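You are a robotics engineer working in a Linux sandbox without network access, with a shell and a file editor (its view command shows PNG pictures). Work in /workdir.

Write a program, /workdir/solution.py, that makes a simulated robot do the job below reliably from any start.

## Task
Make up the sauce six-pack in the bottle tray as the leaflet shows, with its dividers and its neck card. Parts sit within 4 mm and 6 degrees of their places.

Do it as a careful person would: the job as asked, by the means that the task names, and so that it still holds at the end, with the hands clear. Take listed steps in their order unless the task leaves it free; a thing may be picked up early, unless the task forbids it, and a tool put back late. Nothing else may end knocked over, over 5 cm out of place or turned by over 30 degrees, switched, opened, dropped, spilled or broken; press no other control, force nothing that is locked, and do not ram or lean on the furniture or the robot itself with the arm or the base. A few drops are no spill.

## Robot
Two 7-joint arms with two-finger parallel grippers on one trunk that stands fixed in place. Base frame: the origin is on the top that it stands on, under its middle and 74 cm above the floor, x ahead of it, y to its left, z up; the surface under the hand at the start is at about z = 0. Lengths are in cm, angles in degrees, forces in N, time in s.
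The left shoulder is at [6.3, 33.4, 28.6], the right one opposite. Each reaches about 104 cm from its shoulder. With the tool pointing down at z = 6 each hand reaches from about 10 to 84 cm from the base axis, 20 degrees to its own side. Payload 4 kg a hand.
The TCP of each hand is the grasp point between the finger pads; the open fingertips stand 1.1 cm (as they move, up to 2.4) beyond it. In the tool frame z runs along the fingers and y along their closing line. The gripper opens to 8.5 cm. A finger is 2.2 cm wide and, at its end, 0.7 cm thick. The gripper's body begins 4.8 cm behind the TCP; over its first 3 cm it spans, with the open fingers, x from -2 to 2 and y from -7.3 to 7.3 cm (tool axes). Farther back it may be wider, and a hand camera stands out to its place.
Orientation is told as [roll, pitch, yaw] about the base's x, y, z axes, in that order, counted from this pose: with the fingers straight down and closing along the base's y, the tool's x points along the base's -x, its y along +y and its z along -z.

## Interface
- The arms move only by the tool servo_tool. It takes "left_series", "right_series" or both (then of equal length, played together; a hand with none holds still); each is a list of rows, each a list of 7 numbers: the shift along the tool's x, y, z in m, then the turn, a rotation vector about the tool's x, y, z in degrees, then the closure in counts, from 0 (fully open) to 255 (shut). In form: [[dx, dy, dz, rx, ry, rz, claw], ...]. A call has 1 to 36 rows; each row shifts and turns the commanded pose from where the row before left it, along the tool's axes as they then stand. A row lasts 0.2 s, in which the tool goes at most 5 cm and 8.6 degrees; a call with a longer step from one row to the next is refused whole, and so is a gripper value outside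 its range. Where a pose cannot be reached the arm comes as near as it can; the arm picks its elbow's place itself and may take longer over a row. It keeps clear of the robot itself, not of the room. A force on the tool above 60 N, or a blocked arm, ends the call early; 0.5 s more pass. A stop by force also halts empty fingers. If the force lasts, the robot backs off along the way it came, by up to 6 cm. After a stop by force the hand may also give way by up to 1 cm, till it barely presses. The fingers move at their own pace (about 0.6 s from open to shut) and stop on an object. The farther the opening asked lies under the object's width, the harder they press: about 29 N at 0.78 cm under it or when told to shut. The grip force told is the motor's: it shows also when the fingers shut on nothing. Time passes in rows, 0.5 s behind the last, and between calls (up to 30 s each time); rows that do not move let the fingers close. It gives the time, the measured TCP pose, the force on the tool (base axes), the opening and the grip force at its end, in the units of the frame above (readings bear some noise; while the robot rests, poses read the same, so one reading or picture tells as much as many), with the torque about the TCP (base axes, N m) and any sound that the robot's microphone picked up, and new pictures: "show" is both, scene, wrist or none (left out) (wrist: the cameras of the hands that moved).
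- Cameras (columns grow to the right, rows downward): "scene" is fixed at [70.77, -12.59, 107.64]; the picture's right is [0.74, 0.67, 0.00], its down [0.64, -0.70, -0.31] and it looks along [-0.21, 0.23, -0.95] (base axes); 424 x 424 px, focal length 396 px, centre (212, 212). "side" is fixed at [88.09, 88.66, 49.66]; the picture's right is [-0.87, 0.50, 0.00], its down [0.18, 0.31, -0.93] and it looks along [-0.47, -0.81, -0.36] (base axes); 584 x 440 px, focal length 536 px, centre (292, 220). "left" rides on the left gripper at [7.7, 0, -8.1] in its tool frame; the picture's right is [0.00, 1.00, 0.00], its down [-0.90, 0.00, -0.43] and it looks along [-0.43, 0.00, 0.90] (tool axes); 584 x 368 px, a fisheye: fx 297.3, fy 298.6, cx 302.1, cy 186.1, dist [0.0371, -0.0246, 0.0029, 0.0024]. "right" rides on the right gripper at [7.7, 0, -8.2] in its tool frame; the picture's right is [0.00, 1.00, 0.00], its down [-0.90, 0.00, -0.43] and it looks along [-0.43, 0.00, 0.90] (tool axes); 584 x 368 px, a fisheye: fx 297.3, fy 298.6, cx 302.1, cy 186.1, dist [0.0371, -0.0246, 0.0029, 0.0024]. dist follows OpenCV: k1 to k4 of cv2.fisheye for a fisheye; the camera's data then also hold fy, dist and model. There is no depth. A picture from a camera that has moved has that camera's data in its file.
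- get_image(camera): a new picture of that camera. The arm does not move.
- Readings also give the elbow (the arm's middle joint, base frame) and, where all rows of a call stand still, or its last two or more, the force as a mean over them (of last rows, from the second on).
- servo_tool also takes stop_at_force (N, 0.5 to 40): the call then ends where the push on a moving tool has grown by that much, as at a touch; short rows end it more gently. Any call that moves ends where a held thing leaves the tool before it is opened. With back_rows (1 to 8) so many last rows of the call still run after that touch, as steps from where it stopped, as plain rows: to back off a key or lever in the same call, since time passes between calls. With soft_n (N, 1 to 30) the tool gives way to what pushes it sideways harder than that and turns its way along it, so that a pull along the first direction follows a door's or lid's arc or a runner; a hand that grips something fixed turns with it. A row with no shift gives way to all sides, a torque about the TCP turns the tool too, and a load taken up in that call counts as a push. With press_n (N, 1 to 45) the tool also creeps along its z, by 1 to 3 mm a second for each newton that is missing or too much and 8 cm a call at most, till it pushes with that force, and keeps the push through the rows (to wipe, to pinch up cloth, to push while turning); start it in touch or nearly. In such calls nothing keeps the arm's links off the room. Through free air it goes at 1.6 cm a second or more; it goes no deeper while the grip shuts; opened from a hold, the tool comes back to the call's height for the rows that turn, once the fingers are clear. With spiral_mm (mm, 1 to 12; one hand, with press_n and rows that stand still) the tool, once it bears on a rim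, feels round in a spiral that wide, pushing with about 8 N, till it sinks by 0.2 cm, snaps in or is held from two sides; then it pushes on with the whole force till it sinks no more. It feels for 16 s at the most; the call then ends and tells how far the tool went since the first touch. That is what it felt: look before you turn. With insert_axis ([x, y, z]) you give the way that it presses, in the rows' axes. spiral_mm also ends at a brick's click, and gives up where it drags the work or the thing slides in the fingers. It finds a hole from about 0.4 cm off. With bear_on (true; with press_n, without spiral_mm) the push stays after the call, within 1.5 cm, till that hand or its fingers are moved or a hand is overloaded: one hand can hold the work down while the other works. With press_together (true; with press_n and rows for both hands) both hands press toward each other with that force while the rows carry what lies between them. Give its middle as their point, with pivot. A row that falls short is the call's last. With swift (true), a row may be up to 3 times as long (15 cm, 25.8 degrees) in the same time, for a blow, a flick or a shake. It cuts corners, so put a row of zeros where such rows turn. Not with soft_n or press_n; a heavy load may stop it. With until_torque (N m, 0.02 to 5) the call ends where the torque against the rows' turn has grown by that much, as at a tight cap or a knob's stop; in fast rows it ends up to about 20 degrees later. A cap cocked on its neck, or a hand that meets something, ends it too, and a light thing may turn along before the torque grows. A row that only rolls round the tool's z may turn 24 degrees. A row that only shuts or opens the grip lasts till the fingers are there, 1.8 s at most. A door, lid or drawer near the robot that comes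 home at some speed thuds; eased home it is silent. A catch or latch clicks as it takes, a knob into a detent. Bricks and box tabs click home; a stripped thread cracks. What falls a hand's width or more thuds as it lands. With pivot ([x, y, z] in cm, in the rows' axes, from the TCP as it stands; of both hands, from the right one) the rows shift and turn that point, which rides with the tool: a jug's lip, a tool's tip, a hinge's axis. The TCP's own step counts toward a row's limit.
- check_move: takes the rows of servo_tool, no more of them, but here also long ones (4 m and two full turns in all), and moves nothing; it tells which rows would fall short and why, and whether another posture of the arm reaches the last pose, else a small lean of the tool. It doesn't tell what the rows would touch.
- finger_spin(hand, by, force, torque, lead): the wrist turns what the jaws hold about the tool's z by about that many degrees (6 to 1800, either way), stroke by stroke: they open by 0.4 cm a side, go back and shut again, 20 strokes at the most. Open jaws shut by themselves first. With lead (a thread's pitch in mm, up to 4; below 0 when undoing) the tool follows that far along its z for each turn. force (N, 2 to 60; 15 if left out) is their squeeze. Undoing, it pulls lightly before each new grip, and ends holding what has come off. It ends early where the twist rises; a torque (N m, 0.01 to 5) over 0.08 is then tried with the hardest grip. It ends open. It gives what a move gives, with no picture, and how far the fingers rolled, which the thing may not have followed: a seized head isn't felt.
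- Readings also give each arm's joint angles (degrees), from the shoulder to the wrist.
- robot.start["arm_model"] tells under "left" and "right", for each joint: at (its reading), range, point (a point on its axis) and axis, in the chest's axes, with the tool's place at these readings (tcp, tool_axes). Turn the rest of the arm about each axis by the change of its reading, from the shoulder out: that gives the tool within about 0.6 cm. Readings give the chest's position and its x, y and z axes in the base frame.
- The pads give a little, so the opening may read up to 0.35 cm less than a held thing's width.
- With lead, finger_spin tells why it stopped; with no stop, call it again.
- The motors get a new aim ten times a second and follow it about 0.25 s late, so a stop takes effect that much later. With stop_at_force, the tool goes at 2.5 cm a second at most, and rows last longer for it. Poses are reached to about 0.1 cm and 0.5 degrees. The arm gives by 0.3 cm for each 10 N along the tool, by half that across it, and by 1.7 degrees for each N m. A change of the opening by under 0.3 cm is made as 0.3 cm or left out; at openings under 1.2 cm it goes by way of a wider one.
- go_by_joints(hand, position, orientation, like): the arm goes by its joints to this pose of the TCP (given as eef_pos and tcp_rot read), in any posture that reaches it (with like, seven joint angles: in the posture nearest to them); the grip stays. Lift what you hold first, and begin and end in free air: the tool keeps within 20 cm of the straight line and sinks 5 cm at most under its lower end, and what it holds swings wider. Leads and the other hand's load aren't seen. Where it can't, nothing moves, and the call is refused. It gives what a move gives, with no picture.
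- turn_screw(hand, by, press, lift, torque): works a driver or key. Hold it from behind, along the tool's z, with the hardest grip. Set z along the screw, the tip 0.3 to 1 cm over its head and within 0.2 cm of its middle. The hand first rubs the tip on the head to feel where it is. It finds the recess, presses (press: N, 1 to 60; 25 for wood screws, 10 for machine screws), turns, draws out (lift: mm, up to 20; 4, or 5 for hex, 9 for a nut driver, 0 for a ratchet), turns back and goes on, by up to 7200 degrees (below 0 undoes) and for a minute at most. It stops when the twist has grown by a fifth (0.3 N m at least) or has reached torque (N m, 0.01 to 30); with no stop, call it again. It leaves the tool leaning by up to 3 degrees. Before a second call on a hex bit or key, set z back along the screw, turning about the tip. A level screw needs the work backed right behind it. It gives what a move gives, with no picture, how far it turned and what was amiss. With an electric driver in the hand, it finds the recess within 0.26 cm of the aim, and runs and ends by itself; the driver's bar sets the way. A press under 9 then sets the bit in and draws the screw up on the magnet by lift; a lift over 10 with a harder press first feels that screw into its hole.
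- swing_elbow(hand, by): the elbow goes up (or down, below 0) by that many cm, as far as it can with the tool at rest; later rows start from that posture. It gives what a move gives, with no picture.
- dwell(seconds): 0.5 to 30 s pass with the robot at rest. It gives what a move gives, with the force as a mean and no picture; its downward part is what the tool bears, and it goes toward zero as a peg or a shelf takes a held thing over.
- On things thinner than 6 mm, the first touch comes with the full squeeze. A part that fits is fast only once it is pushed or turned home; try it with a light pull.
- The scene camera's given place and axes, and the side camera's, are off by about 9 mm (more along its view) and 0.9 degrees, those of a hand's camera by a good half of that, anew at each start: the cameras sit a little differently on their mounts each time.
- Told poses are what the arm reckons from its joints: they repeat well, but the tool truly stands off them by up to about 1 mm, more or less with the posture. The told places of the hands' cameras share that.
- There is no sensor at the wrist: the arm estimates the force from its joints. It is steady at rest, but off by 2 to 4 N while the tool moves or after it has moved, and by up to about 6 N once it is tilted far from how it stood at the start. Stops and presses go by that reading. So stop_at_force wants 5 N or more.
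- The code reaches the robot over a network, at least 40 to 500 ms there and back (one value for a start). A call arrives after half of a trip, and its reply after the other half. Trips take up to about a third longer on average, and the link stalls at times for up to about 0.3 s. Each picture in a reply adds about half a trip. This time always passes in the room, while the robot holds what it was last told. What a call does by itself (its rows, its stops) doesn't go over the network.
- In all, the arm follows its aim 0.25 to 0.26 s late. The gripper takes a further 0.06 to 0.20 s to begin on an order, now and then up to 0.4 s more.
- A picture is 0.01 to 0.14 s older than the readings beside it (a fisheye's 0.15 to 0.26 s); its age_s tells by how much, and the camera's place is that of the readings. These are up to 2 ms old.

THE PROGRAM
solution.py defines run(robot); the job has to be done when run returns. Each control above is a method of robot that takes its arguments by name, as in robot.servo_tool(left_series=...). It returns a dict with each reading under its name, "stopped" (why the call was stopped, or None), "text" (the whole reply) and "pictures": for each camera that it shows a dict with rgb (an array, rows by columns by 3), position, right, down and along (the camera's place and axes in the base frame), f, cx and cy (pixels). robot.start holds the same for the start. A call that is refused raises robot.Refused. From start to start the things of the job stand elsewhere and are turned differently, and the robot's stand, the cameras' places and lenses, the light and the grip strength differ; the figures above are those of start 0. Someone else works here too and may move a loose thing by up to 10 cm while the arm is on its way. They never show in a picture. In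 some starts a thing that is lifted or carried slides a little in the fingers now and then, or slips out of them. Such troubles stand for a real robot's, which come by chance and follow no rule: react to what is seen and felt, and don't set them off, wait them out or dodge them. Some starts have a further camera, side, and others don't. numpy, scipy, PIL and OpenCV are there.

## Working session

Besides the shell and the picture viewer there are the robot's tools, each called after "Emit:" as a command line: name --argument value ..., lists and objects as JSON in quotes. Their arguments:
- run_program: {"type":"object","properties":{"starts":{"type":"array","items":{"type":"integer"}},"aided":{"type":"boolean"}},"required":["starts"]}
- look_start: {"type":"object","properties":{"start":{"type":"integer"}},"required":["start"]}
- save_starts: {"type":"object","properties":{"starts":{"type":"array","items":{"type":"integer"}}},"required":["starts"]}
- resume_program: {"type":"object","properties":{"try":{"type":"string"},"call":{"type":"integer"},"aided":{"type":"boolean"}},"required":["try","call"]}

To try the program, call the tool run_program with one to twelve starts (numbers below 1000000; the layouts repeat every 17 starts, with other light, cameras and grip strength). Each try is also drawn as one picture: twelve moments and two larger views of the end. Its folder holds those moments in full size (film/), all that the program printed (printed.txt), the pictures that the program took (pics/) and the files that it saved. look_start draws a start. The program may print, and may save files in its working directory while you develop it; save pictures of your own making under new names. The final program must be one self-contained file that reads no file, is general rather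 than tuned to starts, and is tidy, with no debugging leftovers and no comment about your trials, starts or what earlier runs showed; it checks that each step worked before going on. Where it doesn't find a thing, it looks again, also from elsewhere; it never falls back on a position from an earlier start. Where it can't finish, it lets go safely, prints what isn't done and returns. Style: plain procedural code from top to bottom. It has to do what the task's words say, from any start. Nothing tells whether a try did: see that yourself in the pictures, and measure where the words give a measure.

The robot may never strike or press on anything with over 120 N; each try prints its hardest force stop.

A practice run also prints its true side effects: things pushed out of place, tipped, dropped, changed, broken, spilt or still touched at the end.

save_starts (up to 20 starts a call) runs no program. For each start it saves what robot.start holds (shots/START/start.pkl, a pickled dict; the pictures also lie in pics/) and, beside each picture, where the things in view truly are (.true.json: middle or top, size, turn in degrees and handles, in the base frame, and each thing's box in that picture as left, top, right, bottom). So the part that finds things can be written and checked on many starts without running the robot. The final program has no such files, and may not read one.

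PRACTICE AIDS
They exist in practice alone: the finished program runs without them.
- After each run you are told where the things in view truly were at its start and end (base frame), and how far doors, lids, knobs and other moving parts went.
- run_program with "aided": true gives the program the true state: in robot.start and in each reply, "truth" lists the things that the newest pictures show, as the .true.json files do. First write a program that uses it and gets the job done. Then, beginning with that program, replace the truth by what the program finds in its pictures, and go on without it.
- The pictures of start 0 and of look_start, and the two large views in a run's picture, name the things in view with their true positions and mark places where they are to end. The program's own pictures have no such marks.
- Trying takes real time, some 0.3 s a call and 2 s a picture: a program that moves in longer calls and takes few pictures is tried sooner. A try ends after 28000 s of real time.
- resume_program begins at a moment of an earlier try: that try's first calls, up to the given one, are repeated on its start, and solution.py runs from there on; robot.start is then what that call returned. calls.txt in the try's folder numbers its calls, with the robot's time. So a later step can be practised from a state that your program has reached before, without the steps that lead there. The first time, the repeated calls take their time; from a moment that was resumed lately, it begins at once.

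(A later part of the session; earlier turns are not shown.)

```bash
cd /workdir && sed -n 1,300p src/40_plan.py
```

```text
# ---------------------------------------------------------------- obstacles

def solids_of(thing):
    """The room that a thing takes up."""
    kind, T = thing["kind"], thing["pose"]
    if thing["lost"]:
        height, radius = (27, 35) if kind == "leaflet" else (14, 15)
        return [solid(upright(T, 0), (0, 0), (0, 0), (0, height), radius)]
    if kind in COLOURS:
        return [solid(T, (0, 0), (0, 0), (0, z), r) for z, r in ((8.6, BOTTLE_RADIUS), (BOTTLE_HEIGHT, CAP_RADIUS))]
    if kind in DIVIDER_HALF:
        half = DIVIDER_HALF[kind]
        return [solid(T, (-half, half), (-0.15, 0.15), (0, DIVIDER_HEIGHT))]
    if kind == "card":
        x, y, z = NECK_CARD
        return [solid(T, (-x, x), (-y, y), (0, 0.3)), solid(T, (-5, 5), (-0.15, 0.15), (0, z))]
    if kind == "tray":
        x, y, z = TRAY
        walls = [solid(T, (-x, x), sorted((s * y, s * (y - 0.3))), (0, z)) for s in (-1, 1)]
        walls += [solid(T, sorted((s * x, s * (x - 0.3))), (-y, y), (0, z)) for s in (-1, 1)]
        x, y, z = TRAY_FRAME
        return walls + [solid(T, (-x, x), (-y, y), (0, z))]
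    if kind == "rack":
        x, y, z = RACK
        return [solid(T, (-x, x), (-y, y), (0, z))]
    board = T @ LEAFLET_BOARD
    return [solid(board, (-21.6, 21.6), (-0.3, 3), (-1, 8)), solid(board, (-22, 22), (-0.7, 3), (8, 31.3)),
            solid(T, (-21.6, 21.6), (-1, 10), (0, 13)), solid(T, (-21.6, 21.6), (-9, 0), (0, 1))]


def solids_except(job, *left_out):
    return [s for thing in job["things"] if not any(thing is t for t in left_out) for s in solids_of(thing)]


def outline_points(kind):
    """Points over the outside of a part, in its frame."""
    if kind in COLOURS:
        return lathe((BOTTLE_RADIUS, 0), (BOTTLE_RADIUS, 3.8), (BOTTLE_RADIUS, 7.7), (CAP_RADIUS, BOTTLE_HEIGHT))[::3]
    if kind == "card":
        x, y, _ = NECK_CARD
        return np.array([(a, b, 0) for a in np.linspace(-x, x, 8) for b in np.linspace(-y, y, 5)])
    half = DIVIDER_HALF[kind]
    return np.array([(a, 0, z) for a in np.linspace(-half, half, 9) for z in (0, 2.9, DIVIDER_HEIGHT)])


# ---------------------------------------------------------------- grips

LIFT = 7.5
PARTED = 3.0
OVER_RACK = RACK[2] + 0.3
LEANS = (0, -10, 10, -20, 20, -30, 30, -40, 40, -48, 48)


def stands(part):
    return lean_of(part["pose"]) < 12


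def is_perched(part):
    """Whether a fallen part is too high up to be resting on the table."""
    return centre_of(part)[2] > 3.2


def is_over_tray(job, part):
    return np.all(np.abs(carry(inv(job["tray"]["pose"]), centre_of(part))[:2]) < TRAY[:2])


def grip_at(spot, lean, widths, cost, beyond=0.9, roll=0, spin=0):
    """A tool pose in the frame of a part, with the part's width there and the openings that take and free it."""
    return {"tool": frame(*spot, roll=roll) @ frame(yaw=spin, pitch=lean) @ DOWN @ frame(z=-beyond), "cost": cost,
            **dict(zip(("width", "around", "release"), widths))}


@functools.lru_cache(None)
def usual_grips(kind):
    """The grips from above by which a part goes into the tray. The hand may lean along its pads."""
    if kind in COLOURS:
        return [grip_at((0, 0, 11.95), lean, (2.6, 5.0, 3.5), 0) for lean in LEANS]
    if kind == "card":
        return [grip_at((x, 0, NECK_CARD[2] - 0.7), lean, (PLY, 3.0, 1.2), 0.3 * abs(x), 1.2)
                for lean in LEANS for x in (0, -2.4, 2.4)]
    return [grip_at((x, 0, DIVIDER_HEIGHT - 1.1), lean, (PLY, 2.6, 1.5), 0.3 * abs(x))
            for lean in LEANS for x in ((0, -4.8, 4.8) if kind == "long" else (-2.2, 2.2))]


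@functools.lru_cache(None)
def rescue_grips(kind):
    """The grips for a part that has fallen over."""
    plate, sides = (PLY, 2.0, 2.0), (-1, 1)
    if kind in COLOURS:
        holds = [(5.8, (4.6, 7.0, 6.5), 0), (5.8, (4.6, 5.4, 5.4), 2), (2.5, (4.6, 5.6, 5.6), 3),
                 (12.0, (2.6, 3.4, 3.4), 20)]
        grips = [grip_at((0, 0, height), s * lean, widths, cost)
                 for height, widths, cost in holds for lean in (25, 45, 55, 70, 90, 115, 145) for s in sides]
    elif kind == "card":
        grips = [grip_at((x, -s * (NECK_CARD[1] - 0.2), 0.15), lean, plate, 1, 0.9, 90 * s)
                 for x in (-PITCH / 2, PITCH / 2) for s in sides for lean in (0, -30, 30)]
    else:
        body = DIVIDER_HALF[kind] - 0.9
        holds = [(7.4, 0.9, 0, 2), (7.2, 1.75, 0, 3), (6.4, 1.75, 0, 5)]
        holds += [(7.2, 1.2, s * lean, 4) for s in sides for lean in (25, 50)]
        grips = [grip_at((x, 0, DIVIDER_HEIGHT / 2), lean, (DIVIDER_HEIGHT, around, around), cost, beyond, 90 * s)
                 for x in (0, 1.6 - body, body - 1.6) for s in sides for around, beyond, lean, cost in holds]
        grips += [grip_at((s * (body - 0.6), 0, z), s * lean, plate, 1)
                  for s in sides for z, lean in ((4.4, 65), (4.4, 90), (1.6, 90), (1.6, 125))]
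        grips += [grip_at((s * x, 0, z), s * lean, plate, 2, 1.4)
                  for s in sides for x, z in ((body + 0.2, 4.4), (body - 0.7, 1.6)) for lean in (0, 20, 35, 50)]
        grips += [grip_at((x, 0, 0.8), lean, plate, 1) for x in (2 - body, body - 2) for lean in (150, 180, 210)]
    own = solids_of({"kind": kind, "pose": frame(), "lost": False})
    balls = [placed_balls(grip["tool"][None], hand_balls(grip["around"]))[0] for grip in grips]
    return [grip for grip, b in zip(grips, balls) if np.all(distance_to(own, b[:, :3], table=False) > b[:, 3])]


def drag_grips(part):
    """Ways to set the parted fingertips on a lying part, or beside a divider to push it.

    On a divider the pads lie across its slots, in which they would wedge.
    """
    parted, tips, leans = (PARTED,) * 3, finger_reach(PARTED) + 0.2, (0, -15, 15)
    if part["kind"] in COLOURS:
        return [grip_at((0, 0, 4), s * (90 + lean), parted, 0, tips + 2.05) for s in (-1, 1) for lean in leans]
    end, side = DIVIDER_HALF[part["kind"]], DIVIDER_HEIGHT / 2
    top = centre_of(part)[2] + 0.15 + 2.2 * norm(part["pose"][:2, 1])
    spots = [((end + gap, y, 0), spin, 0) for y in (0, -1, 1) for gap, spin in ((1.7, 0), (2.9, 90))]
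    spots += [((0, side + 1.7, 0), 90, 0), ((0, side + 2.9, 0), 0, 0)]
    if is_perched(part):
        spots = [((end + 2.9, y, OVER_RACK), 90, abs(y)) for y in (0, -0.6, 0.6, -1.2, 1.2)]
    spots += [((x, 0, top), spin, 30) for x in (0, 2.5) for spin in (0, 50, -50)]
    return [{**grip_at(spot, lean, parted, cost, tips + 0.02 * abs(lean), 0, spin + half_turn),
             "hovers": spot[2] == OVER_RACK}
            for spot, spin, cost in spots for lean in leans for half_turn in (0, 180)]


def drag_frame(part):
    """The frame of those grips: a bottle's own, or one on the table under the middle of a divider."""
    return part["pose"] if part["kind"] in COLOURS else frame(*centre_of(part)[:2], 0, yaw_of(part["pose"]))


def grips_for(part):
    kind = part["kind"]
    if stands(part):
        return usual_grips(kind)
    return rescue_grips(kind) + (usual_grips(kind) if kind not in COLOURS or lean_of(part["pose"]) < 45 else [])


def likenesses(kind, T):
    """The turns that leave a part at a pose looking the same. A fallen bottle's first one has y level."""
    if kind not in COLOURS:
        return [frame(), frame(yaw=180)]
    first, step = (0, 30) if lean_of(T) < 1 else (np.degrees(np.arctan2(T[2, 1], T[2, 0])), 15)
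    return [frame(yaw=first + yaw) for yaw in range(0, 360, step)]


def options(job, hand, part, T, grips, opening, height=LIFT, other=None):
    """Ways to reach a part at the pose T, each with the joint angles from which the hand goes in."""
    other = rest_posture(job, other_hand(hand)) if other is None else other
    found = []
    for width, wide in sorted({(grip["width"], grip[opening]) for grip in grips}):
        room = surroundings(job, hand, wide, solids_except(job, part), other=other)
        pairs = [(grip, turn) for turn in likenesses(part["kind"], T) for grip in grips
                 if (grip["width"], grip[opening]) == (width, wide)]
        goals = np.array([T @ turn @ grip["tool"] for grip, turn in pairs])
        shut = np.flatnonzero(ball_room(room["solids"], placed_balls(goals, hand_balls(width))) > 0)
        tilt = 180 - lean_of(goals)
        awkward = (tilt / 28) ** 2 + 0.25 * (tilt > 3) + 4 * np.abs(goals[:, 2, 1])
        q, index, cost = strokes(room, goals[shut], height)
        found += [{"hand": hand, "q": angles, "grip": pairs[i][0], "turn": pairs[i][1], "cost": c + awkward[i]}
                  for angles, i, c in zip(q, shut[index], cost)]
    return found


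def tool_at(pose, way):
    return pose @ way["turn"] @ way["grip"]["tool"]


def grips_in(ways):
    return list({id(way["grip"]): way["grip"] for way in ways}.values())


def pairings(job, part, place, takes, puts):
    """Transfers made of a way to take a part and a way to put it with the same grip, best first."""
    plans = []
    for grip in grips_in(puts):
        firsts, seconds = ([way for way in ways if way["grip"] is grip] for ways in (takes, puts))
        if not firsts:
            continue
        hand = firsts[0]["hand"]
        q, r = (np.array([way["q"] for way in ways]) for ways in (firsts, seconds))
        cost = np.add.outer(*[[way["cost"] for way in ways] for ways in (firsts, seconds)]) + grip["cost"]
        cost += 0.15 * travel(joints(job, hand), q)[:, None] + 0.4 * travel(q[:, None], r) + (hand != job["busy"])
        for i in np.argsort(cost.min(1))[:3]:
            plans.append({"part": part, "hand": hand, "grip": grip, "place": place, "cost": cost[i].min(),
                          "take": firsts[i], "put": seconds[cost[i].argmin()], "onward": None})
    return sorted(plans, key=lambda plan: plan["cost"])


def burden(plan):
    """The points of a held part in the tool frame, and the direction there that has to stay upright."""
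    into = inv(plan["grip"]["tool"])
    level = stands(plan["part"]) and lean_of(plan["place"]) < 1
    return {"load": carry(into, outline_points(plan["part"]["kind"])), "keep": into[:3, 2] if level else None}


def cheapest(plans):
    return min(filter(None, plans), key=lambda plan: plan["cost"], default=None)


def first_passable(job, plans):
    """The best of some plans that has a free way from its part to its place."""
    for plan in sorted(plans, key=lambda plan: plan["cost"])[:6]:
        hand, held = plan["hand"], burden(plan)
        room = surroundings(job, hand, plan["grip"]["width"], solids_except(job, plan["part"]), held["load"],
                            rest_posture(job, other_hand(hand)))
        if route(room, plan["take"]["q"], plan["put"]["q"], held["keep"]):
            return plan
    return None


def ways_to_take(job, part):
    return {hand: options(job, hand, part, part["pose"], grips_for(part), "around") for hand in HANDS}


def plan_direct(job, part, takes, place):
    """A transfer by one arm."""
    plans = []
    for hand in HANDS:
        puts = options(job, hand, part, place, grips_in(takes[hand]), "release")
        plans += pairings(job, part, place, takes[hand], puts)
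    return first_passable(job, plans)


def plan_handover(job, part, takes, place):
    """A transfer in which one hand holds a fallen part out, so that the other can take it by its top."""
    spots = np.array(list(itertools.product((40, 30, 50, 60), (0, -15, 15, -30, 30), (13, 20, 30, 40))), float)
    spots = spots[distance_to(solids_except(job, part), spots, table=False) > 10]
    spots = spots[np.argsort(norm((spots - (40, 0, 0)) * (1, 1, 1.5)))]
    puts = {hand: options(job, hand, part, place, usual_grips(part["kind"]), "release") for hand in HANDS}
    givers = [hand for hand in HANDS if takes[hand] and puts[other_hand(hand)]]
    for spot, yaw, giver in itertools.product(spots[:30], (0, 40, -40), givers):
        taker = other_hand(giver)
        pose = frame(*spot, yaw, roll=45 if giver == "left" else -45)
        offers = options(job, giver, part, pose, grips_in(takes[giver]), "around", 0)
        for plan in pairings(job, part, pose, takes[giver], offers)[:8:2]:
            catches = options(job, taker, part, pose, grips_in(puts[taker]), "around", other=plan["put"]["q"])
            onward = pairings(job, part, place, [way for way in catches if way["cost"] < 9], puts[taker])
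            if onward and first_passable(job, [plan]) and first_passable(job, onward):
                return {**plan, "onward": first_passable(job, onward)}
    return None


def free_spots(job, part):
    """Bare places on the table where a part can be set down, the handiest first."""
    spots = np.array([(x, y, 1.0) for x in range(0, 80, 5) for y in range(-60, 61, 5)])
    gaps = distance_to(solids_except(job, part) + job["fixed"], spots, table=False)
    reach = norm(outline_points(part["kind"])[:, :2]).max()
    good = (gaps > max(reach + 2, 7)) & (inside_edge(job["edge"], spots) > reach + 3)
    cost = norm(spots - centre_of(part)) + 0.5 * norm(spots - job["tray"]["pose"][:3, 3]) - 4 * np.minimum(gaps, 14)
    chosen = []
    for spot in spots[good][np.argsort(cost[good])]:
        if all(norm(spot - other) > 9 for other in chosen):
            chosen.append(spot)
    return [frame(x, y, 0, yaw_of(job["tray"]["pose"])) for x, y, _ in chosen]


def lying(kind, yaw):
    """The pose of a bottle or divider that lies on the table with its middle over the origin."""
    attitude = frame(z=BOTTLE_RADIUS, pitch=-90) if kind in COLOURS else frame(z=0.15, roll=90)
    return frame(yaw=yaw) @ attitude @ frame(*-middle_of(kind))


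def detours_for(job, part, takes, place, detours):
    """Transfers to free spots from which a part gets on to its place."""
    kind, pose = part["kind"], part["pose"]
    spots = free_spots(job, part)[:10]
    rests = [(spot, 0) for spot in spots if kind not in DIVIDER_HALF or lean_of(pose) < 75]
    if detours > 1 and kind != "card" and not stands(part):
        rests += [(spot @ lying(kind, yaw), int(kind in COLOURS)) for spot in spots[:5] for yaw in (0, 90, 180, 270)]
    for rest, further in rests:
        plan = plan_direct(job, part, takes, rest)
        part["pose"] = rest
        rest_of_way = plan and plan_for(job, part, place, further)
        part["pose"] = pose
        if rest_of_way:
            yield {**plan, "cost": plan["cost"] + rest_of_way["cost"] + 2}


def plan_for(job, part, place, detours=2):
    """The next transfer on a part's way to a place: straight there, by both hands or by way of a free spot."""
    takes = ways_to_take(job, part)
    if not any(takes.values()):
        return None
    plan = plan_direct(job, part, takes, place)
    if not plan and part["kind"] not in COLOURS and not stands(part):
        plan = plan_handover(job, part, takes, place)
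    if detours and (not plan or plan["cost"] > 20):
        plan = cheapest([plan, *itertools.islice(detours_for(job, part, takes, place, detours), 2 * detours - 1)])
    return plan
```

```bash
cd /workdir && sed -n 300,520p src/40_plan.py
```

```text
def plan_clearing(job, part):
    """A transfer that moves away a loose part which keeps the hands from another."""
    neighbours = [thing for thing in loose_parts(job) if thing is not part and thing["kind"] not in DIVIDER_HALF]
    for neighbour in sorted(neighbours, key=lambda thing: norm(centre_of(thing) - centre_of(part))):
        takes = ways_to_take(job, neighbour) if norm(centre_of(neighbour) - centre_of(part)) < 16 else None
        for spot in free_spots(job, neighbour)[:10] if takes else []:
            plan = norm(spot[:3, 3] - centre_of(part)) > 20 and plan_direct(job, neighbour, takes, spot)
            if plan:
                return plan
    return None


def drag_shifts(job, part):
    """The shifts that are open to a fallen part, and how much room it gains with each.

    A perched divider is only slid along until an end stands out.
    """
    lengths, step = ((3.5,), 180) if is_perched(part) else ((3, 6, 10, 16), 10)
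    yaws = yaw_of(drag_frame(part)) + np.arange(0, 360, step)
    shifts = np.array([length * frame(yaw=yaw)[:3, 0] for length in lengths for yaw in yaws])
    points = shifts[:, None, None] * np.linspace(0, 1, 11)[:, None, None]
    points = points + carry(part["pose"], outline_points(part["kind"]))
    whole_tray = solid(job["tray"]["pose"], *[(-half, half) for half in TRAY])
    gaps = distance_to([whole_tray, *solids_except(job, part), *job["fixed"]], points, table=False)
    freedom = np.minimum(gaps, 5).mean(2) + np.minimum(gaps, 3).min(2)
    good = gaps.min((1, 2)) > min(gaps[0, 0].min(), 0.5) - (0.1 if part["kind"] in COLOURS else 0.4)
    good &= inside_edge(job["edge"], points[:, -1]).min(1) > 2
    return list(zip(shifts[good], (freedom[:, -1] - freedom[:, 0] - 0.05 * norm(shifts))[good]))


def drags_for(job, part):
    """The slides over the table that a hand can give a lying part, the most useful first."""
    T, shifts, plans = drag_frame(part), drag_shifts(job, part), []
    for hand in HANDS:
        ways = options(job, hand, part, T, drag_grips(part), "around")
        if not ways:
            continue
        room = surroundings(job, hand, PARTED, solids_except(job, part), other=rest_posture(job, other_hand(hand)))
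        starts, goals = np.array([way["q"] for way in ways]), np.array([tool_at(T, way) for way in ways])
        costs = np.array([way["cost"] + way["grip"]["cost"] for way in ways])
        inward = (centre_of(part) - goals[:, :3, 3] - finger_reach(PARTED) * goals[:, :3, 2]) * (1, 1, 0)
        for shift, gain in shifts:
            suited = np.flatnonzero((norm(inward) < 3.5) | (inward @ shift > 0.95 * norm(inward) * norm(shift)))
            suited = suited[np.argsort(costs[suited])[:40]]
            q, cost = starts[suited], costs[suited]
            for share in np.linspace(0, 1, 6) if len(suited) else []:
                q, reached = track(room["arm"], q, frame(*share * shift) @ goals[suited])
                cost[~reached | (clearance(room, q) < 0.1) | (joint_room(room["arm"], q).min(1) < 0.05)] = np.inf
            if np.isfinite(cost).any():
                way = ways[suited[cost.argmin()]]
                plans.append({"part": part, "hand": hand, "grip": way["grip"], "take": way, "put": None,
                              "shift": shift, "gain": gain, "cost": 0.03 * cost.min() - gain})
    return sorted(plans, key=lambda plan: plan["cost"])


def dragged(job, part, shift):
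    """The pose of a part after a slide. A divider falls flat where there is room for that."""
    if part["kind"] in DIVIDER_HALF:
        flat = frame(*shift) @ drag_frame(part) @ lying(part["kind"], 0)
        if distance_to(solids_except(job, part), carry(flat, outline_points(part["kind"])), table=False).min() > 0:
            return flat
    return frame(*shift) @ part["pose"]


def plan_drag(job, part):
    """A slide that brings a lying part to where it can be gripped, or at least into the open."""
    fallen = not stands(part) and (part["kind"] in DIVIDER_HALF or part["kind"] in COLOURS and not is_perched(part))
    if not fallen or is_over_tray(job, part) or not job["drags"]:
        return None
    plans, pose = drags_for(job, part), part["pose"]
    for plan in plans[:80]:
        part["pose"] = dragged(job, part, plan["shift"])
        takes = sum(ways_to_take(job, part).values(), [])
        part["pose"] = pose
        if sum(way["cost"] + way["grip"]["cost"] < 10 for way in takes) > 3:
            return plan
    return next((plan for plan in plans if plan["gain"] > 0.1), None)


def places(job):
    return [(kind, job["tray"]["pose"] @ frame(*offset)) for kind, offset in STEPS]


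def sits_at(thing, kind, place):
    off = inv(place) @ thing["pose"]
    square = lean_of(off) < 6 and (kind in COLOURS or abs(off[1, 0]) < 0.1)
    return thing["kind"] == kind and not thing["lost"] and norm(off[:3, 3]) < 0.55 and square


def open_steps(job):
    return [step for step in places(job) if not any(sits_at(thing, *step) for thing in job["things"])]


def is_seated(job, thing):
    return any(sits_at(thing, *step) for step in places(job))


def loose_parts(job):
    return [thing for thing in job["things"]
            if thing["kind"] not in ("tray", "rack", "leaflet") and not is_seated(job, thing)]


def plan_step(job, kind, place):
    """The next transfer toward a step of the leaflet. What has fallen on the tray or over comes first."""
    parts = [part for part in loose_parts(job) if part["kind"] == kind]
    on_tray = [part for part in parts if is_over_tray(job, part)]
    fallen = [part for part in parts if not stands(part)]
    for group in [on_tray] if on_tray else [fallen, [part for part in parts if stands(part)]]:
        plan = cheapest(plan_for(job, part, place) for part in group)
        if not plan or plan["cost"] > 28:
            plan = next(filter(None, (plan_drag(job, part) for part in group)), plan)
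        if plan:
            return plan
    for part in on_tray or parts:
        plan = plan_clearing(job, part)
        if plan:
            return plan
    for part in parts:
        part["lost"] = True
    raise Trouble(f"no arm can bring the {NAMES[kind]} to its place")


# ---------------------------------------------------------------- going and looking

CAMERA = frame(7.7, 0, -8.15)
CAMERA_SIGHT = frame(pitch=-16.5)[:3, 2]


def way_to(job, hand, q, solids, load=None, keep=None):
    return route(surroundings(job, hand, opening_of(job, hand), solids, load), joints(job, hand), q, keep)


def go(job, hand, q, solids, load=None, keep=None):
    """Bring an arm to a posture through free air."""
    for _ in range(2):
        way = way_to(job, hand, q, solids, load, keep)
        if way is None:
            raise Trouble(f"the {hand} arm finds no free way")
        stopped = follow(job, hand, way)
        if stopped != "another posture":
            break
    if stopped:
        raise Trouble(f"the {hand} arm did not arrive ({stopped})")


def make_way(job, hand):
    """Put the other arm to rest, so that this one can work. If this one is in its way, it goes to rest first."""
    other, solids = other_hand(hand), solids_except(job)
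    rest = rest_posture(job, other)
    if np.abs(joints(job, other) - rest).max() > np.radians(15):
        if hand not in job["held"] and not way_to(job, other, rest, solids):
            go(job, hand, rest_posture(job, hand), solids)
        go(job, other, rest, solids)
    job["busy"] = hand


def robot_balls(job, camera):
    """Balls round all of the robot that a camera may see."""
    balls = [(0, 0, 1.5, 7), (0, 0, 7, 7), *[(-0.22 * z, 0, 11 + z, 6) for z in range(0, 72, 6)]]
    for hand, arm in job["arms"].items():
        tool, points, _ = forward(arm, joints(job, hand)[None])
        fingers = [(0, s * (opening_of(job, hand) / 2 + 0.5), z, 1.6) for s in (-1, 1) for z in (1, -1, -3)]
        body = [(0, 0, -z, r) for z, r in ((3, 8), (12, 10), (22, 5), (31, 5.5))]
        balls += [*[(*arm["point"][0, :2], z, 5.5) for z in (4, 11, 18)], *link_balls(points)[0],
                  *placed_balls(tool, np.array(fingers if hand == camera else body, float))[0]]
    return balls


def view_of(job, camera, picture):
    return make_view(picture, job["mounts"].setdefault(camera, np.zeros(6)), robot_balls(job, camera))


def look(job, camera):
    if camera in HANDS:
        time.sleep(PICTURE_AGE)
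    return view_of(job, camera, job["robot"].get_image(camera=camera)["pictures"][camera])


def look_round(job, hand, target, distances, count, solids, leans=(0, 15, -15)):
    """Views of a target through a hand's camera, from as different sides as the arm reaches."""
    goals, costs = [], []
    for distance, yaw, lean in itertools.product(distances, range(0, 360, 30), leans):
        goals.append(frame(*target, yaw, lean) @ DOWN @ frame(*(-distance * CAMERA_SIGHT)) @ inv(CAMERA))
        costs.append(((lean - leans[0]) / 20) ** 2 + abs(distance - distances[0]) / 8)
    q, index, cost = strokes(surroundings(job, hand, opening_of(job, hand), solids), goals, 0, least=1.5)
    cost, sides = cost + np.array(costs)[index], np.array(goals)[index, :3, 0]
    views = []
    for _ in range(count + 2 if len(q) else 0):
        i = np.argmin(cost + 0.5 * travel(joints(job, hand), q))
        cost += 3 * np.maximum(sides @ sides[i], 0) ** 2
        if way_to(job, hand, q[i], solids):
            go(job, hand, q[i], solids)
            views.append(look(job, hand))
        if len(views) == count:
            break
    return views


def look_aside(job, hand):
    """A view from beside the hand's place, where the faces of a divider under it show. The hand stays there."""
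    solids = solids_except(job)
    room = surroundings(job, hand, opening_of(job, hand), solids)
    goals = np.array([raised(job["aim"][hand] @ frame(y=y), z) for z in (2, 6, 11) for y in (9, -9, 6, -6)])
    q, reached = track(room["arm"], np.tile(joints(job, hand), (len(goals), 1)), goals, 6)
    for posture in q[reached & (joint_room(room["arm"], q).min(1) > 0.05) & (clearance(room, q) > 1.5)]:
        if way_to(job, hand, posture, solids):
            go(job, hand, posture, solids)
            return [look(job, hand)]
    return []
```

```bash
cd /workdir && cat src/45_find.py
```

```text
# ---------------------------------------------------------------- finding things

SURVEYS = [{"left": [(52, 48), (15, 52)], "right": [(50, 12), (20, 12), (50, -25), (18, -25)]},
           {"right": [(35, -50), (65, -5), (-3, -17)], "left": [(35, 30), (65, 28), (-3, 17), (30, 68)]}]
UNSURVEYED = [solid(frame(), (-200, 200), (-200, 200), (0, 28))]
IN_RACK = doubt(1, 0.2, 0, 3, 0, 0.7)
IN_TRAY = doubt(0.15, 0.15, 0, 0, 0, 0.5)


def doubt_of(kind, T):
    """How a thing at a pose may be off: only along the table where it rests on that, else in any way."""
    level = inv(T) @ frame(*carry(T, middle_of(kind)))
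    if kind in DIVIDER_HALF and lean_of(T) < 0.1:
        return doubt(1, 0.5, 0, 3, 0, 2)
    if min(lean_of(T), abs(lean_of(T) - 90)) < 0.1:
        return doubt(2, 2, 0, 0, 0, 10, about=level)
    return doubt(0.7, 0.7, 0.7, 6, 6, 6, about=level)


def scenes(job, views, *left_out):
    """The views, set against all things whose places are known."""
    things = [thing for thing in job["things"] if not thing["lost"] and not any(thing is t for t in left_out)]
    return [in_scene(view, things, job["edge"]) for view in views]


def fitted(views, kind, pose, spread=None, reaches=(18, 12, 7, 4, 2)):
    """A thing fitted to the pictures from a rough pose, with the count and share of its outline that agrees."""
    thing = {"kind": kind, "pose": pose, "lost": False}
    fit(views, [thing], [doubt_of(kind, pose) if spread is None else spread], reaches)
    return thing, *agreement(views, thing)


def straightened(T):
    """A divider that leans a little is taken as upright, through the middle of its top."""
    top = carry(T, (0, 0, DIVIDER_HEIGHT - 1.1))
    return frame(*top[:2], T[2, 3], yaw_of(T)) if lean_of(T) < 7 and abs(T[2, 0]) < 0.03 else T


def fixed_views(job):
    return [look(job, camera) for camera in job["mounts"] if camera not in HANDS]


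def survey_views(job, targets):
    """Views from high above the table, ending with both arms at rest."""
    views = []
    for hand in targets:
        for x, y in targets[hand]:
            views += look_round(job, hand, (x, y, 0), (52,), 1, UNSURVEYED, leans=(10, 0, -10, 20))
        go(job, hand, rest_posture(job, hand), UNSURVEYED)
    return views + fixed_views(job)


def vacant(job, space):
    """The columns of a space that are over the table and hold no known thing."""
    spots = space["cells"][:, :, 0] + (0, 0, 0.3)
    corners = [np.concatenate(SHAPES[thing["kind"]]) for thing in job["things"]]
    taken = [solid(thing["pose"], *zip(c.min(0), c.max(0))) for thing, c in zip(job["things"], corners)]
    return (inside_edge(job["edge"], spots) > 0) & (distance_to(taken + job["fixed"], spots, table=False) > 0.5)


def find_standing(job, views, space, kind, count, least):
    """Add the things of a kind that stand on the table. Returns whether there are enough of them."""
    yaws = [0] if kind in COLOURS else range(0, 180, 6)
    found = search(space, kind, [frame(yaw=yaw) for yaw in yaws], count, vacant(job, space))
    fits = [fitted(views, kind, pose) for score, pose in found if score > least]
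    things = [thing for thing, agreeing, _ in fits if agreeing > 10]
    job["things"] += things
    return len(things) == count


def find_leaflet(job, views, space):
    """The leaflet's stand looks much the same from behind, so several guesses are tried on its edges."""
    guesses, allowed = [], vacant(job, space)
    for first in range(0, 360, 30):
        guesses += search(space, "leaflet", [frame(yaw=first + yaw) for yaw in range(0, 30, 6)], 2, allowed)
    facing = [(score, pose) for score, pose in guesses if carry(inv(pose), job["tray"]["pose"][:3, 3])[1] < 0]
    fits = [fitted(views, "leaflet", pose, doubt(4, 4, 0, 0, 0, 10), (24, 12, 5, 2))
            for _, pose in sorted(facing, key=lambda guess: -guess[0])[:6]]
    fits = [entry for entry in fits if entry[1] > 40 and entry[2] > 0.5]
    if fits:
        job["things"].append(max(fits, key=lambda entry: entry[1])[0])
    return bool(fits)


def grooves(job):
    return [job["rack"]["pose"] @ frame(0, y, RACK_FLOOR) for y in RACK_GROOVES]


def find_dividers(job, views):
    """Tell which groove of the rack holds the long divider."""
    fits = [{kind: fitted(views, kind, groove, IN_RACK, (4, 2)) for kind in DIVIDER_HALF} for groove in grooves(job)]
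    longest = max(fits, key=lambda groove: np.prod(groove["long"][1:]) - np.prod(groove["short"][1:]))
    found = [groove["long" if groove is longest else "short"] for groove in fits]
    job["things"] += [{**thing, "pose": upright(thing["pose"], RACK_FLOOR)} for thing, _, _ in found]
    return all(share > 0.3 for _, _, share in found)


def find_things(job, views):
    """List what stands on the table. Returns the kinds of things that are missing."""
    job["things"] = []
    job["edge"] = table_edge_in(views)
    if not find_standing(job, views, tally(scenes(job, views), ROOM[0], (*ROOM[1][:2], 9)), "tray", 1, 0.35):
        return ["tray"]
    job["tray"] = job["things"][-1]
    job["tray_views"] = list(views)
    fit_cameras(job, (14, 8, 4, 2))
    space = tally(scenes(job, views, job["tray"]), *ROOM)
    missing = [] if find_leaflet(job, views, space) else ["leaflet"]
    missing += [] if find_standing(job, views, space, "card", 1, 0.4) else ["card"]
    against_the_rest = scenes(job, views)
    missing += [colour for colour in COLOURS if not find_standing(job, against_the_rest, space, colour, 2, 0.22)]
    if not find_standing(job, views, space, "rack", 1, 0.13):
        return missing + ["rack"]
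    job["rack"] = job["things"][-1]
    return missing + ([] if find_dividers(job, views) else ["short"])


def fit_cameras(job, reaches):
    """Find out how the cameras sit on their mounts, from all views of the tray."""
    tray = job["tray"]
    fit(job["tray_views"], [tray], [doubt_of("tray", tray["pose"])], reaches, list(job["mounts"].values()))


def survey(job):
    """Look over the table until everything is found, then at the tray from close by with each hand."""
    views = [view_of(job, camera, picture) for camera, picture in job["robot"].start["pictures"].items()]
    for hand in HANDS:
        if job["aim"][hand][2, 3] < 33:
            slide_to(job, hand, raised(job["aim"][hand], 33 - job["aim"][hand][2, 3]))
    for targets in SURVEYS:
        views += survey_views(job, targets)
        missing = find_things(job, views)
        if not missing:
            break
    if missing:
        raise Trouble("not found: " + ", ".join(NAMES[kind] for kind in missing))
    for hand in sorted(HANDS, key=lambda hand: -norm(job["arms"][hand]["point"][0] - centre_of(job["rack"]))):
        make_way(job, hand)
        job["tray_views"] += look_round(job, hand, centre_of(job["tray"]), (26, 32, 40), 4, solids_except(job))
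    fit_cameras(job, (8, 4, 2, 2))
    if agreement(job["tray_views"], job["tray"])[1] < 0.5:
        raise Trouble("the tray does not look as it should")


# ---------------------------------------------------------------- finding things again

def is_gone(job, thing, views):
    """Whether pictures show the background where a thing should be. In the tray a divider is partly as brown as it."""
    support, against = evidence(scenes(job, views, thing), thing)
    if thing["kind"] in DIVIDER_HALF and is_seated(job, thing):
        return against > 6 + 2 * support
    return against > 2 + (0.03 if thing["kind"] == "tray" else 0.4) * support


def movables(job):
    return loose_parts(job) + [thing for thing in job["things"] if thing["kind"] == "leaflet"]


def fittings(job):
    """The tray and, until bottles hide them, the dividers in it."""
    seated = [thing for thing in job["things"] if is_seated(job, thing)]
    return [job["tray"]] + (seated if all(thing["kind"] in DIVIDER_HALF for thing in seated) else [])


def notice_moved(job, views, things):
    """Mark those of some things as lost that are gone from their places. Returns whether anything is lost."""
    for thing in things:
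        thing["lost"] = thing["lost"] or is_gone(job, thing, views)
    return any(thing["lost"] for thing in job["things"])


def refit(job, thing, views, reaches):
    """Bring a thing's pose up to date. Returns whether its outline is there."""
    found, agreeing, share = fitted(scenes(job, views, thing), thing["kind"], thing["pose"], reaches=reaches)
    if agreeing < 12 or share < 0.45:
        return False
    thing["pose"] = straightened(found["pose"]) if thing["kind"] in DIVIDER_HALF else found["pose"]
    return True


def guesses_for(job, thing, space):
    """Poses in which a lost thing may be, each with its doubt, if not the usual one, and its credit."""
    kind = thing["kind"]
    seats = [place for other, place in places(job) if other == kind or {kind, other} <= set(COLOURS)]
    guesses = [(place, IN_TRAY, 1.0) for place in seats]
    families = [[frame(yaw=yaw) for yaw in range(0, 1 if kind in COLOURS else 360, 6)]]
    if kind in COLOURS or kind in DIVIDER_HALF:
        families.append([lying(kind, yaw) for yaw in range(0, 360, 6)])
    if kind in DIVIDER_HALF:
        guesses += [(groove, IN_RACK, 1.0) for groove in grooves(job)]
    poses = [(pose, 0.97) for rests in families for _, pose in search(space, kind, rests, 2)]
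    if kind != "leaflet":
        poses += [(pose, 0.88) for seed in range(3) for _, pose in search_freely(space, kind, seed)]
    guesses += [(pose, None, credit) for pose, credit in poses]
    if kind in DIVIDER_HALF:
        upside_down = frame(z=DIVIDER_HEIGHT, roll=180)
        guesses += [(pose @ upside_down, None, credit) for pose, credit in poses if lean_of(pose) > 1]
    return guesses


def locate(job, thing, views, low, high):
    """Search a box for a lost thing, by what the known things leave unexplained. Returns whether it is found."""
    kind, views = thing["kind"], scenes(job, views)
    best = 0
    for pose, spread, credit in guesses_for(job, thing, tally(views, low, high)):
        if evidence(views, {"kind": kind, "pose": pose})[0] < 3:
            continue
        found, agreeing, share = fitted(views, kind, pose, spread, (12, 7, 4, 2))
        support, against = evidence(views, found)
        shaded = kind in DIVIDER_HALF and spread is IN_TRAY
        worth = credit * (support - (1.5 if shaded else 3) * against) * (1 + share)
        if worth > max(best, 8) and agreeing > 15 and share > (0.25 if shaded else 0.4):
            best = worth
            thing.update(found, pose=straightened(found["pose"]) if kind in DIVIDER_HALF else found["pose"])
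    return best > 0


def views_near(job, target):
    """Views of a spot from all sides, by the working hand or else by the other."""
    views = []
    for hand in (job["busy"], other_hand(job["busy"])):
        if len(views) < 3:
            make_way(job, hand)
            views += look_round(job, hand, target, (38, 46), 4, solids_except(job), leans=(-12, 0, 15))
    return views + fixed_views(job)


def find_again(job, thing):
    """Look for a lost thing near its last place, then all over the table, and see what it has pushed."""
    near = centre_of(thing) * (1, 1, 0)
    views = views_near(job, near + (0, 0, 3))
    for other in movables(job):
        if not other["lost"] and not is_gone(job, other, views):
            refit(job, other, views, (8, 4, 2))
    notice_moved(job, views, movables(job) + fittings(job))
    reach = 40 if thing["kind"] == "leaflet" else 28
    if not locate(job, thing, views, near - (reach, reach, 0), near + (reach, reach, reach)):
        go(job, job["busy"], rest_posture(job, job["busy"]), solids_except(job))
        views += survey_views(job, SURVEYS[0])
        notice_moved(job, views, movables(job))
        if not locate(job, thing, views, *ROOM):
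            raise Trouble(f"the {NAMES[thing['kind']]} is not to be found")
    thing["just found"] = True
```

```bash
cd /workdir && cat src/50_job.py
```

```text
# ---------------------------------------------------------------- taking and placing

# Where to try next when a part meets a rim: shifts along and across the pads.
FEELS = [(0, 0), (0.25, 0), (-0.25, 0), (0, 0.2), (0, -0.2), (0.5, 0), (-0.5, 0)]
# How far a part may have slid down in the fingers. A stop higher above its place than that is a rim.
SLIDE = {"long": 1.3, "short": 1.3, "card": 1.3, **dict.fromkeys(COLOURS, 2.6)}
# The fingertips reach this much deeper for a divider that they take edge to edge, so as not to pass over it.
EDGE_DIP = 0.4
IN_LINE = 0.15


def holds(job, plan):
    return abs(opening_of(job, plan["hand"]) - plan["grip"]["width"] + 0.05) < 0.2 + 0.08 * plan["grip"]["width"]


def check_hold(job, plan):
    if not holds(job, plan):
        raise Trouble(f"the {NAMES[plan['part']['kind']]} is not in the hand")


def approach(job, plan):
    """Go above a part and look at it. Returns whether all is where the plan has it."""
    part, hand = plan["part"], plan["hand"]
    before = part["pose"]
    make_way(job, hand)
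    set_grip(job, hand, plan["grip"]["around"])
    go(job, hand, plan["take"]["q"], solids_except(job))
    views = [look(job, hand)]
    if notice_moved(job, views + fixed_views(job), movables(job)):
        return False
    just_found = part.pop("just found", False)
    if part["kind"] in DIVIDER_HALF or not stands(part) or not refit(job, part, views, (14, 7, 3, 2)):
        views += look_aside(job, hand)
        go(job, hand, plan["take"]["q"], solids_except(job))
        part["lost"] = not refit(job, part, views, (14, 7, 3, 2)) and not just_found
    corners = outline_points(part["kind"])
    return not part["lost"] and norm(carry(part["pose"], corners) - carry(before, corners)).max() < 0.7


def take(job, plan, lift=LIFT):
    """Close the hand on a part, get it from the other hand if that holds it, and lift it straight up."""
    part, hand = plan["part"], plan["hand"]
    plan["from"] = part["pose"]
    goal = tool_at(part["pose"], plan["take"])
    if not slide_to(job, hand, backed(goal, LIFT)):
        slide_to(job, hand, backed(goal, -EDGE_DIP * (plan["grip"]["width"] == DIVIDER_HEIGHT)), stop_at_force=12)
    if norm((tool_pose(job, hand) - goal)[:3, 3]) > 0.7:
        part["lost"] = True
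        slide_to(job, hand, backed(goal, LIFT))
        raise Trouble(f"the hand met something on its way to the {NAMES[part['kind']]}")
    set_grip(job, hand, 0)
    job["held"][hand] = plan
    check_hold(job, plan)
    giver = other_hand(hand)
    if giver in job["held"]:
        set_grip(job, giver, job["held"].pop(giver)["grip"]["around"])
        slide_to(job, giver, job["aim"][giver] @ frame(z=-5))
        make_way(job, hand)
    stopped = slide_to(job, hand, raised(goal, lift), 2.0)
    check_hold(job, plan)
    if stopped and tool_pose(job, hand)[2, 3] < goal[2, 3] + lift / 2:
        slide_to(job, hand, goal, stop_at_force=10)
        let_go(job, plan, part["pose"])
        part["lost"] = True
        raise Trouble(f"the {NAMES[part['kind']]} does not come free")


def aim_at_tray(job, plan):
    """The tool pose that puts the held part in its place, after a last look from above it."""
    part, hand = plan["part"], plan["hand"]
    views = [look(job, hand)]
    if notice_moved(job, views, fittings(job)):
        raise Trouble("the tray is not as it was left")
    if plan["grip"]["width"] == PLY < opening_of(job, hand):
        raise Trouble(f"the {NAMES[part['kind']]} hangs askew in the fingers")
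    tray, _, share = fitted(views, "tray", job["tray"]["pose"], doubt(0.1, 0.1, 0, 0, 0, 0.2), (4, 2))
    place = tray["pose"] @ inv(job["tray"]["pose"]) @ plan["place"] if share > 0.5 else plan["place"]
    grip = plan["grip"]["tool"]
    if part["kind"] == "card":
        tool, slid = tool_pose(job, hand), doubt(0.3, 0.1, 0.4, 0.5, 4, 0.5, about=grip)
        card, _, share = fitted(scenes(job, views, part), "card", tool @ inv(grip), slid, (14, 7, 3, 2))
        grip = inv(card["pose"]) @ tool if share > 0.5 else grip
    return place @ plan["put"]["turn"] @ grip


def lower(job, plan, goal, feels):
    """Bring the held part down to a tool pose. Where it meets a rim, lift it a little and try beside that.

    Returns whether it got down.
    """
    hand = plan["hand"]
    height = LIFT
    for along, across in feels:
        side = goal[:3, 1]
        beside = frame(*(along * np.cross(side, (0, 0, 1)) + across * side)) @ goal
        slide_to(job, hand, backed(beside, height), 1.0)
        slide_to(job, hand, beside, stop_at_force=10)
        check_hold(job, plan)
        height = tool_pose(job, hand)[2, 3] - goal[2, 3]
        if height < SLIDE[plan["part"]["kind"]]:
            return True
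        height += 0.8
        slide_to(job, hand, backed(beside, height))
    return False


def let_go(job, plan, pose):
    hand = plan["hand"]
    set_grip(job, hand, plan["grip"]["release"])
    del job["held"][hand]
    plan["part"]["pose"] = pose
    slide_to(job, hand, backed(job["aim"][hand], LIFT))


def sits_right(job, part, hand):
    """Whether the hand's camera shows a part that was just put into the tray."""
    views = look_aside(job, hand) if part["kind"] in DIVIDER_HALF else []
    support, against = evidence(scenes(job, views or [look(job, hand)], part), part)
    return support > 1 and against < 0.5 + 0.3 * support


def transfer(job, plan):
    """Take a part and bring it where the plan wants it: to the tray, to a free spot or to the other hand."""
    part, hand, onward = plan["part"], plan["hand"], plan["onward"]
    take(job, plan)
    go(job, hand, plan["put"]["q"], solids_except(job, part), **burden(plan))
    check_hold(job, plan)
    if onward:
        part["pose"] = plan["place"]
        set_grip(job, onward["hand"], onward["grip"]["around"])
        go(job, onward["hand"], onward["take"]["q"], solids_except(job))
        check_hold(job, plan)
        transfer(job, onward)
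        return
    final = is_seated(job, {**part, "pose": plan["place"]})
    goal = aim_at_tray(job, plan) if final else tool_at(plan["place"], plan["put"])
    if not lower(job, plan, goal, FEELS if final else FEELS[:1]):
        slide_to(job, hand, backed(goal, LIFT))
        raise Trouble(f"the {NAMES[part['kind']]} does not go down into its place")
    let_go(job, plan, plan["place"])
    part["lost"] = final and not sits_right(job, part, hand)


def drag(job, plan):
    """Slide a fallen part with the fingertips, which bear on it or on the table unless they pass over the rack."""
    part, hand, hovers = plan["part"], plan["hand"], plan["grip"].get("hovers")
    job["drags"] -= 1
    goal = tool_at(drag_frame(part), plan["take"])
    slide_to(job, hand, backed(goal, LIFT))
    slide_to(job, hand, backed(goal, 0 if hovers else -1), 1.0, stop_at_force=6)
    if tool_pose(job, hand)[2, 3] < goal[2, 3] + 0.7:
        touch = {"stop_at_force": 10} if hovers else {"press_n": 8}
        slide_to(job, hand, frame(*plan["shift"]) @ job["aim"][hand], 0.4, **touch)
        part["pose"] = dragged(job, part, plan["shift"])
    slide_to(job, hand, backed(job["aim"][hand], LIFT))
    part["lost"] = True


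def views_of_pack(job, count):
    return look_round(job, job["busy"], centre_of(job["tray"]) + (0, 0, 7), (24, 30, 36), count, solids_except(job))


def stray_bottle(job):
    """The bottle that stands farthest out of line with the others, its place and how far it is off."""
    seated = [(thing, place) for kind, place in places(job) for thing in job["things"]
              if kind in COLOURS and sits_at(thing, kind, place)]
    seen = [{**thing, "pose": place} for thing, place in seated]
    fit(scenes(job, views_of_pack(job, 3)), seen, [doubt(0.2, 0.2, 0, 0, 0, 0)] * len(seen), (6, 3, 2, 2))
    offsets = np.array([thing["pose"][:3, 3] - place[:3, 3] for thing, (_, place) in zip(seen, seated)])
    offsets -= offsets.mean(0)
    worst = np.argmax(norm(offsets))
    return *seated[worst], offsets[worst]


def even_out(job):
    """Shift the most stray bottle, as the neck card only sinks fully on bottles in line. Returns whether they were."""
    bottle, place, offset = stray_bottle(job)
    ways = sum(ways_to_take(job, bottle).values(), []) if norm(offset) > IN_LINE else []
    if not ways:
        return True
    way = min(ways, key=lambda way: way["cost"] + (way["hand"] != job["busy"])
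              + 25 * abs(tool_at(bottle["pose"], way)[:3, 1] @ offset))
    plan = {"part": bottle, "hand": way["hand"], "grip": way["grip"], "take": way, "place": place}
    if approach(job, plan):
        take(job, plan, 0.4)
        goal = frame(*-offset) @ tool_at(bottle["pose"], way)
        slide_to(job, plan["hand"], backed(goal, 0.4))
        slide_to(job, plan["hand"], goal)
        let_go(job, plan, place)
    return False


def put_aside(job, plan):
    """Set a held part down on a free spot, or else where it came from."""
    part, hand = plan["part"], plan["hand"]
    spots = [spot @ frame(yaw=yaw) for spot in free_spots(job, part) for yaw in (0, 60, 120)]
    ways = ((way, spot) for spot in spots for way in options(job, hand, part, spot, [plan["grip"]], "release"))
    way, pose = min(itertools.islice(ways, 40), key=lambda entry: entry[0]["cost"],
                    default=(plan["take"], plan["from"]))
    make_way(job, hand)
    go(job, hand, way["q"], solids_except(job, part), burden(plan)["load"])
    lower(job, plan, tool_at(pose, way), FEELS[:1])
    let_go(job, plan, pose)


def rise_clear(job, hand):
    """Raise an empty hand until it is above everything near it."""
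    room = surroundings(job, hand, opening_of(job, hand), solids_except(job))
    q, goal = joints(job, hand)[None], job["aim"][hand]
    for _ in range(15):
        higher, reached = track(room["arm"], q, raised(goal, 2)[None])
        gap = ball_room(room["solids"], placed_balls(goal[None], room["balls"]))[0]
        if gap > 2 or not reached[0] or joint_room(room["arm"], higher).min() < 0.03:
            break
        q, goal = higher, raised(goal, 2)
    slide_to(job, hand, goal)


def free_hands(job):
    """After trouble: open the hands that have lost their part, and set down what is still held."""
    job["reading"] = job["robot"].dwell(seconds=0.5)
    for hand, plan in sorted(job["held"].items(), key=lambda entry: holds(job, entry[1])):
        if holds(job, plan):
            put_aside(job, plan)
        else:
            plan["part"]["pose"] = tool_pose(job, hand) @ inv(plan["grip"]["tool"])
            del job["held"][hand]
            set_grip(job, hand, plan["grip"]["around"])
            slide_to(job, hand, backed(job["aim"][hand], 4))
        plan["part"]["lost"] = True


def pack_is_whole(job):
    """Look the finished pack over. Parts that are not in their places are marked as lost."""
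    in_sight = [thing for thing in job["things"] if thing["kind"] in ("tray", *COLOURS, "card")]
    return not notice_moved(job, views_of_pack(job, 2), in_sight)


def work_on(job):
    """Do the next thing that needs doing. Returns whether the pack is finished."""
    lost = [thing for thing in job["things"] if thing["lost"]]
    if job["held"]:
        free_hands(job)
    elif job["tray"]["lost"]:
        raise Trouble("the tray is out of its frame")
    elif lost:
        for hand in HANDS:
            rise_clear(job, hand)
        find_again(job, lost[0])
    elif job["evenings"] and [kind for kind, _ in open_steps(job)] == ["card"]:
        job["evenings"] -= 1
        if even_out(job):
            job["evenings"] = 0
    elif open_steps(job):
        plan = plan_step(job, *open_steps(job)[0])
        if approach(job, plan):
            (transfer if plan["put"] else drag)(job, plan)
    else:
        return pack_is_whole(job)
    return False


def make_up(job):
    """Work until the pack is finished, or until the same step has gone wrong too often."""
    troubles = []
    for _ in range(150):
        try:
            if work_on(job):
                return
        except Trouble as trouble:
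            print(f"Trouble: {trouble}.")
            troubles.append((len(open_steps(job)), str(trouble)))
            if troubles.count(troubles[-1]) > (8 if job["held"] else 2):
                break


def withdraw(job):
    """Leave both hands empty and out of the way."""
    for hand in HANDS:
        if hand in job["held"]:
            slide_to(job, hand, raised(job["aim"][hand], -job["aim"][hand][2, 3]), stop_at_force=8)
            let_go(job, job["held"][hand], job["held"][hand]["from"])
        rise_clear(job, hand)
    try:
        for hand in HANDS:
            make_way(job, hand)
    except Trouble as trouble:
        print(f"Trouble: {trouble}.")


def run(robot):
    start = robot.start
    job = {"robot": robot, "reading": start, "arms": {hand: arm_model(start, hand) for hand in HANDS},
           "claw": dict.fromkeys(HANDS, 0), "mounts": {}, "things": [], "busy": None, "held": {},
           "evenings": 5, "drags": 10}
    job["fixed"] = fixed_solids(job["arms"])
    job["aim"] = {hand: tool_pose(job, hand) for hand in HANDS}
    try:
        survey(job)
    except Trouble as trouble:
        print(f"Nothing is done: {trouble}.")
        return
    make_up(job)
    withdraw(job)
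    left = ["tray"] * bool(job["tray"]["lost"]) + [NAMES[kind] for kind, _ in open_steps(job)]
    print("Not in place: " + ", ".join(left) + "." if left else "The six-pack is made up.")
```

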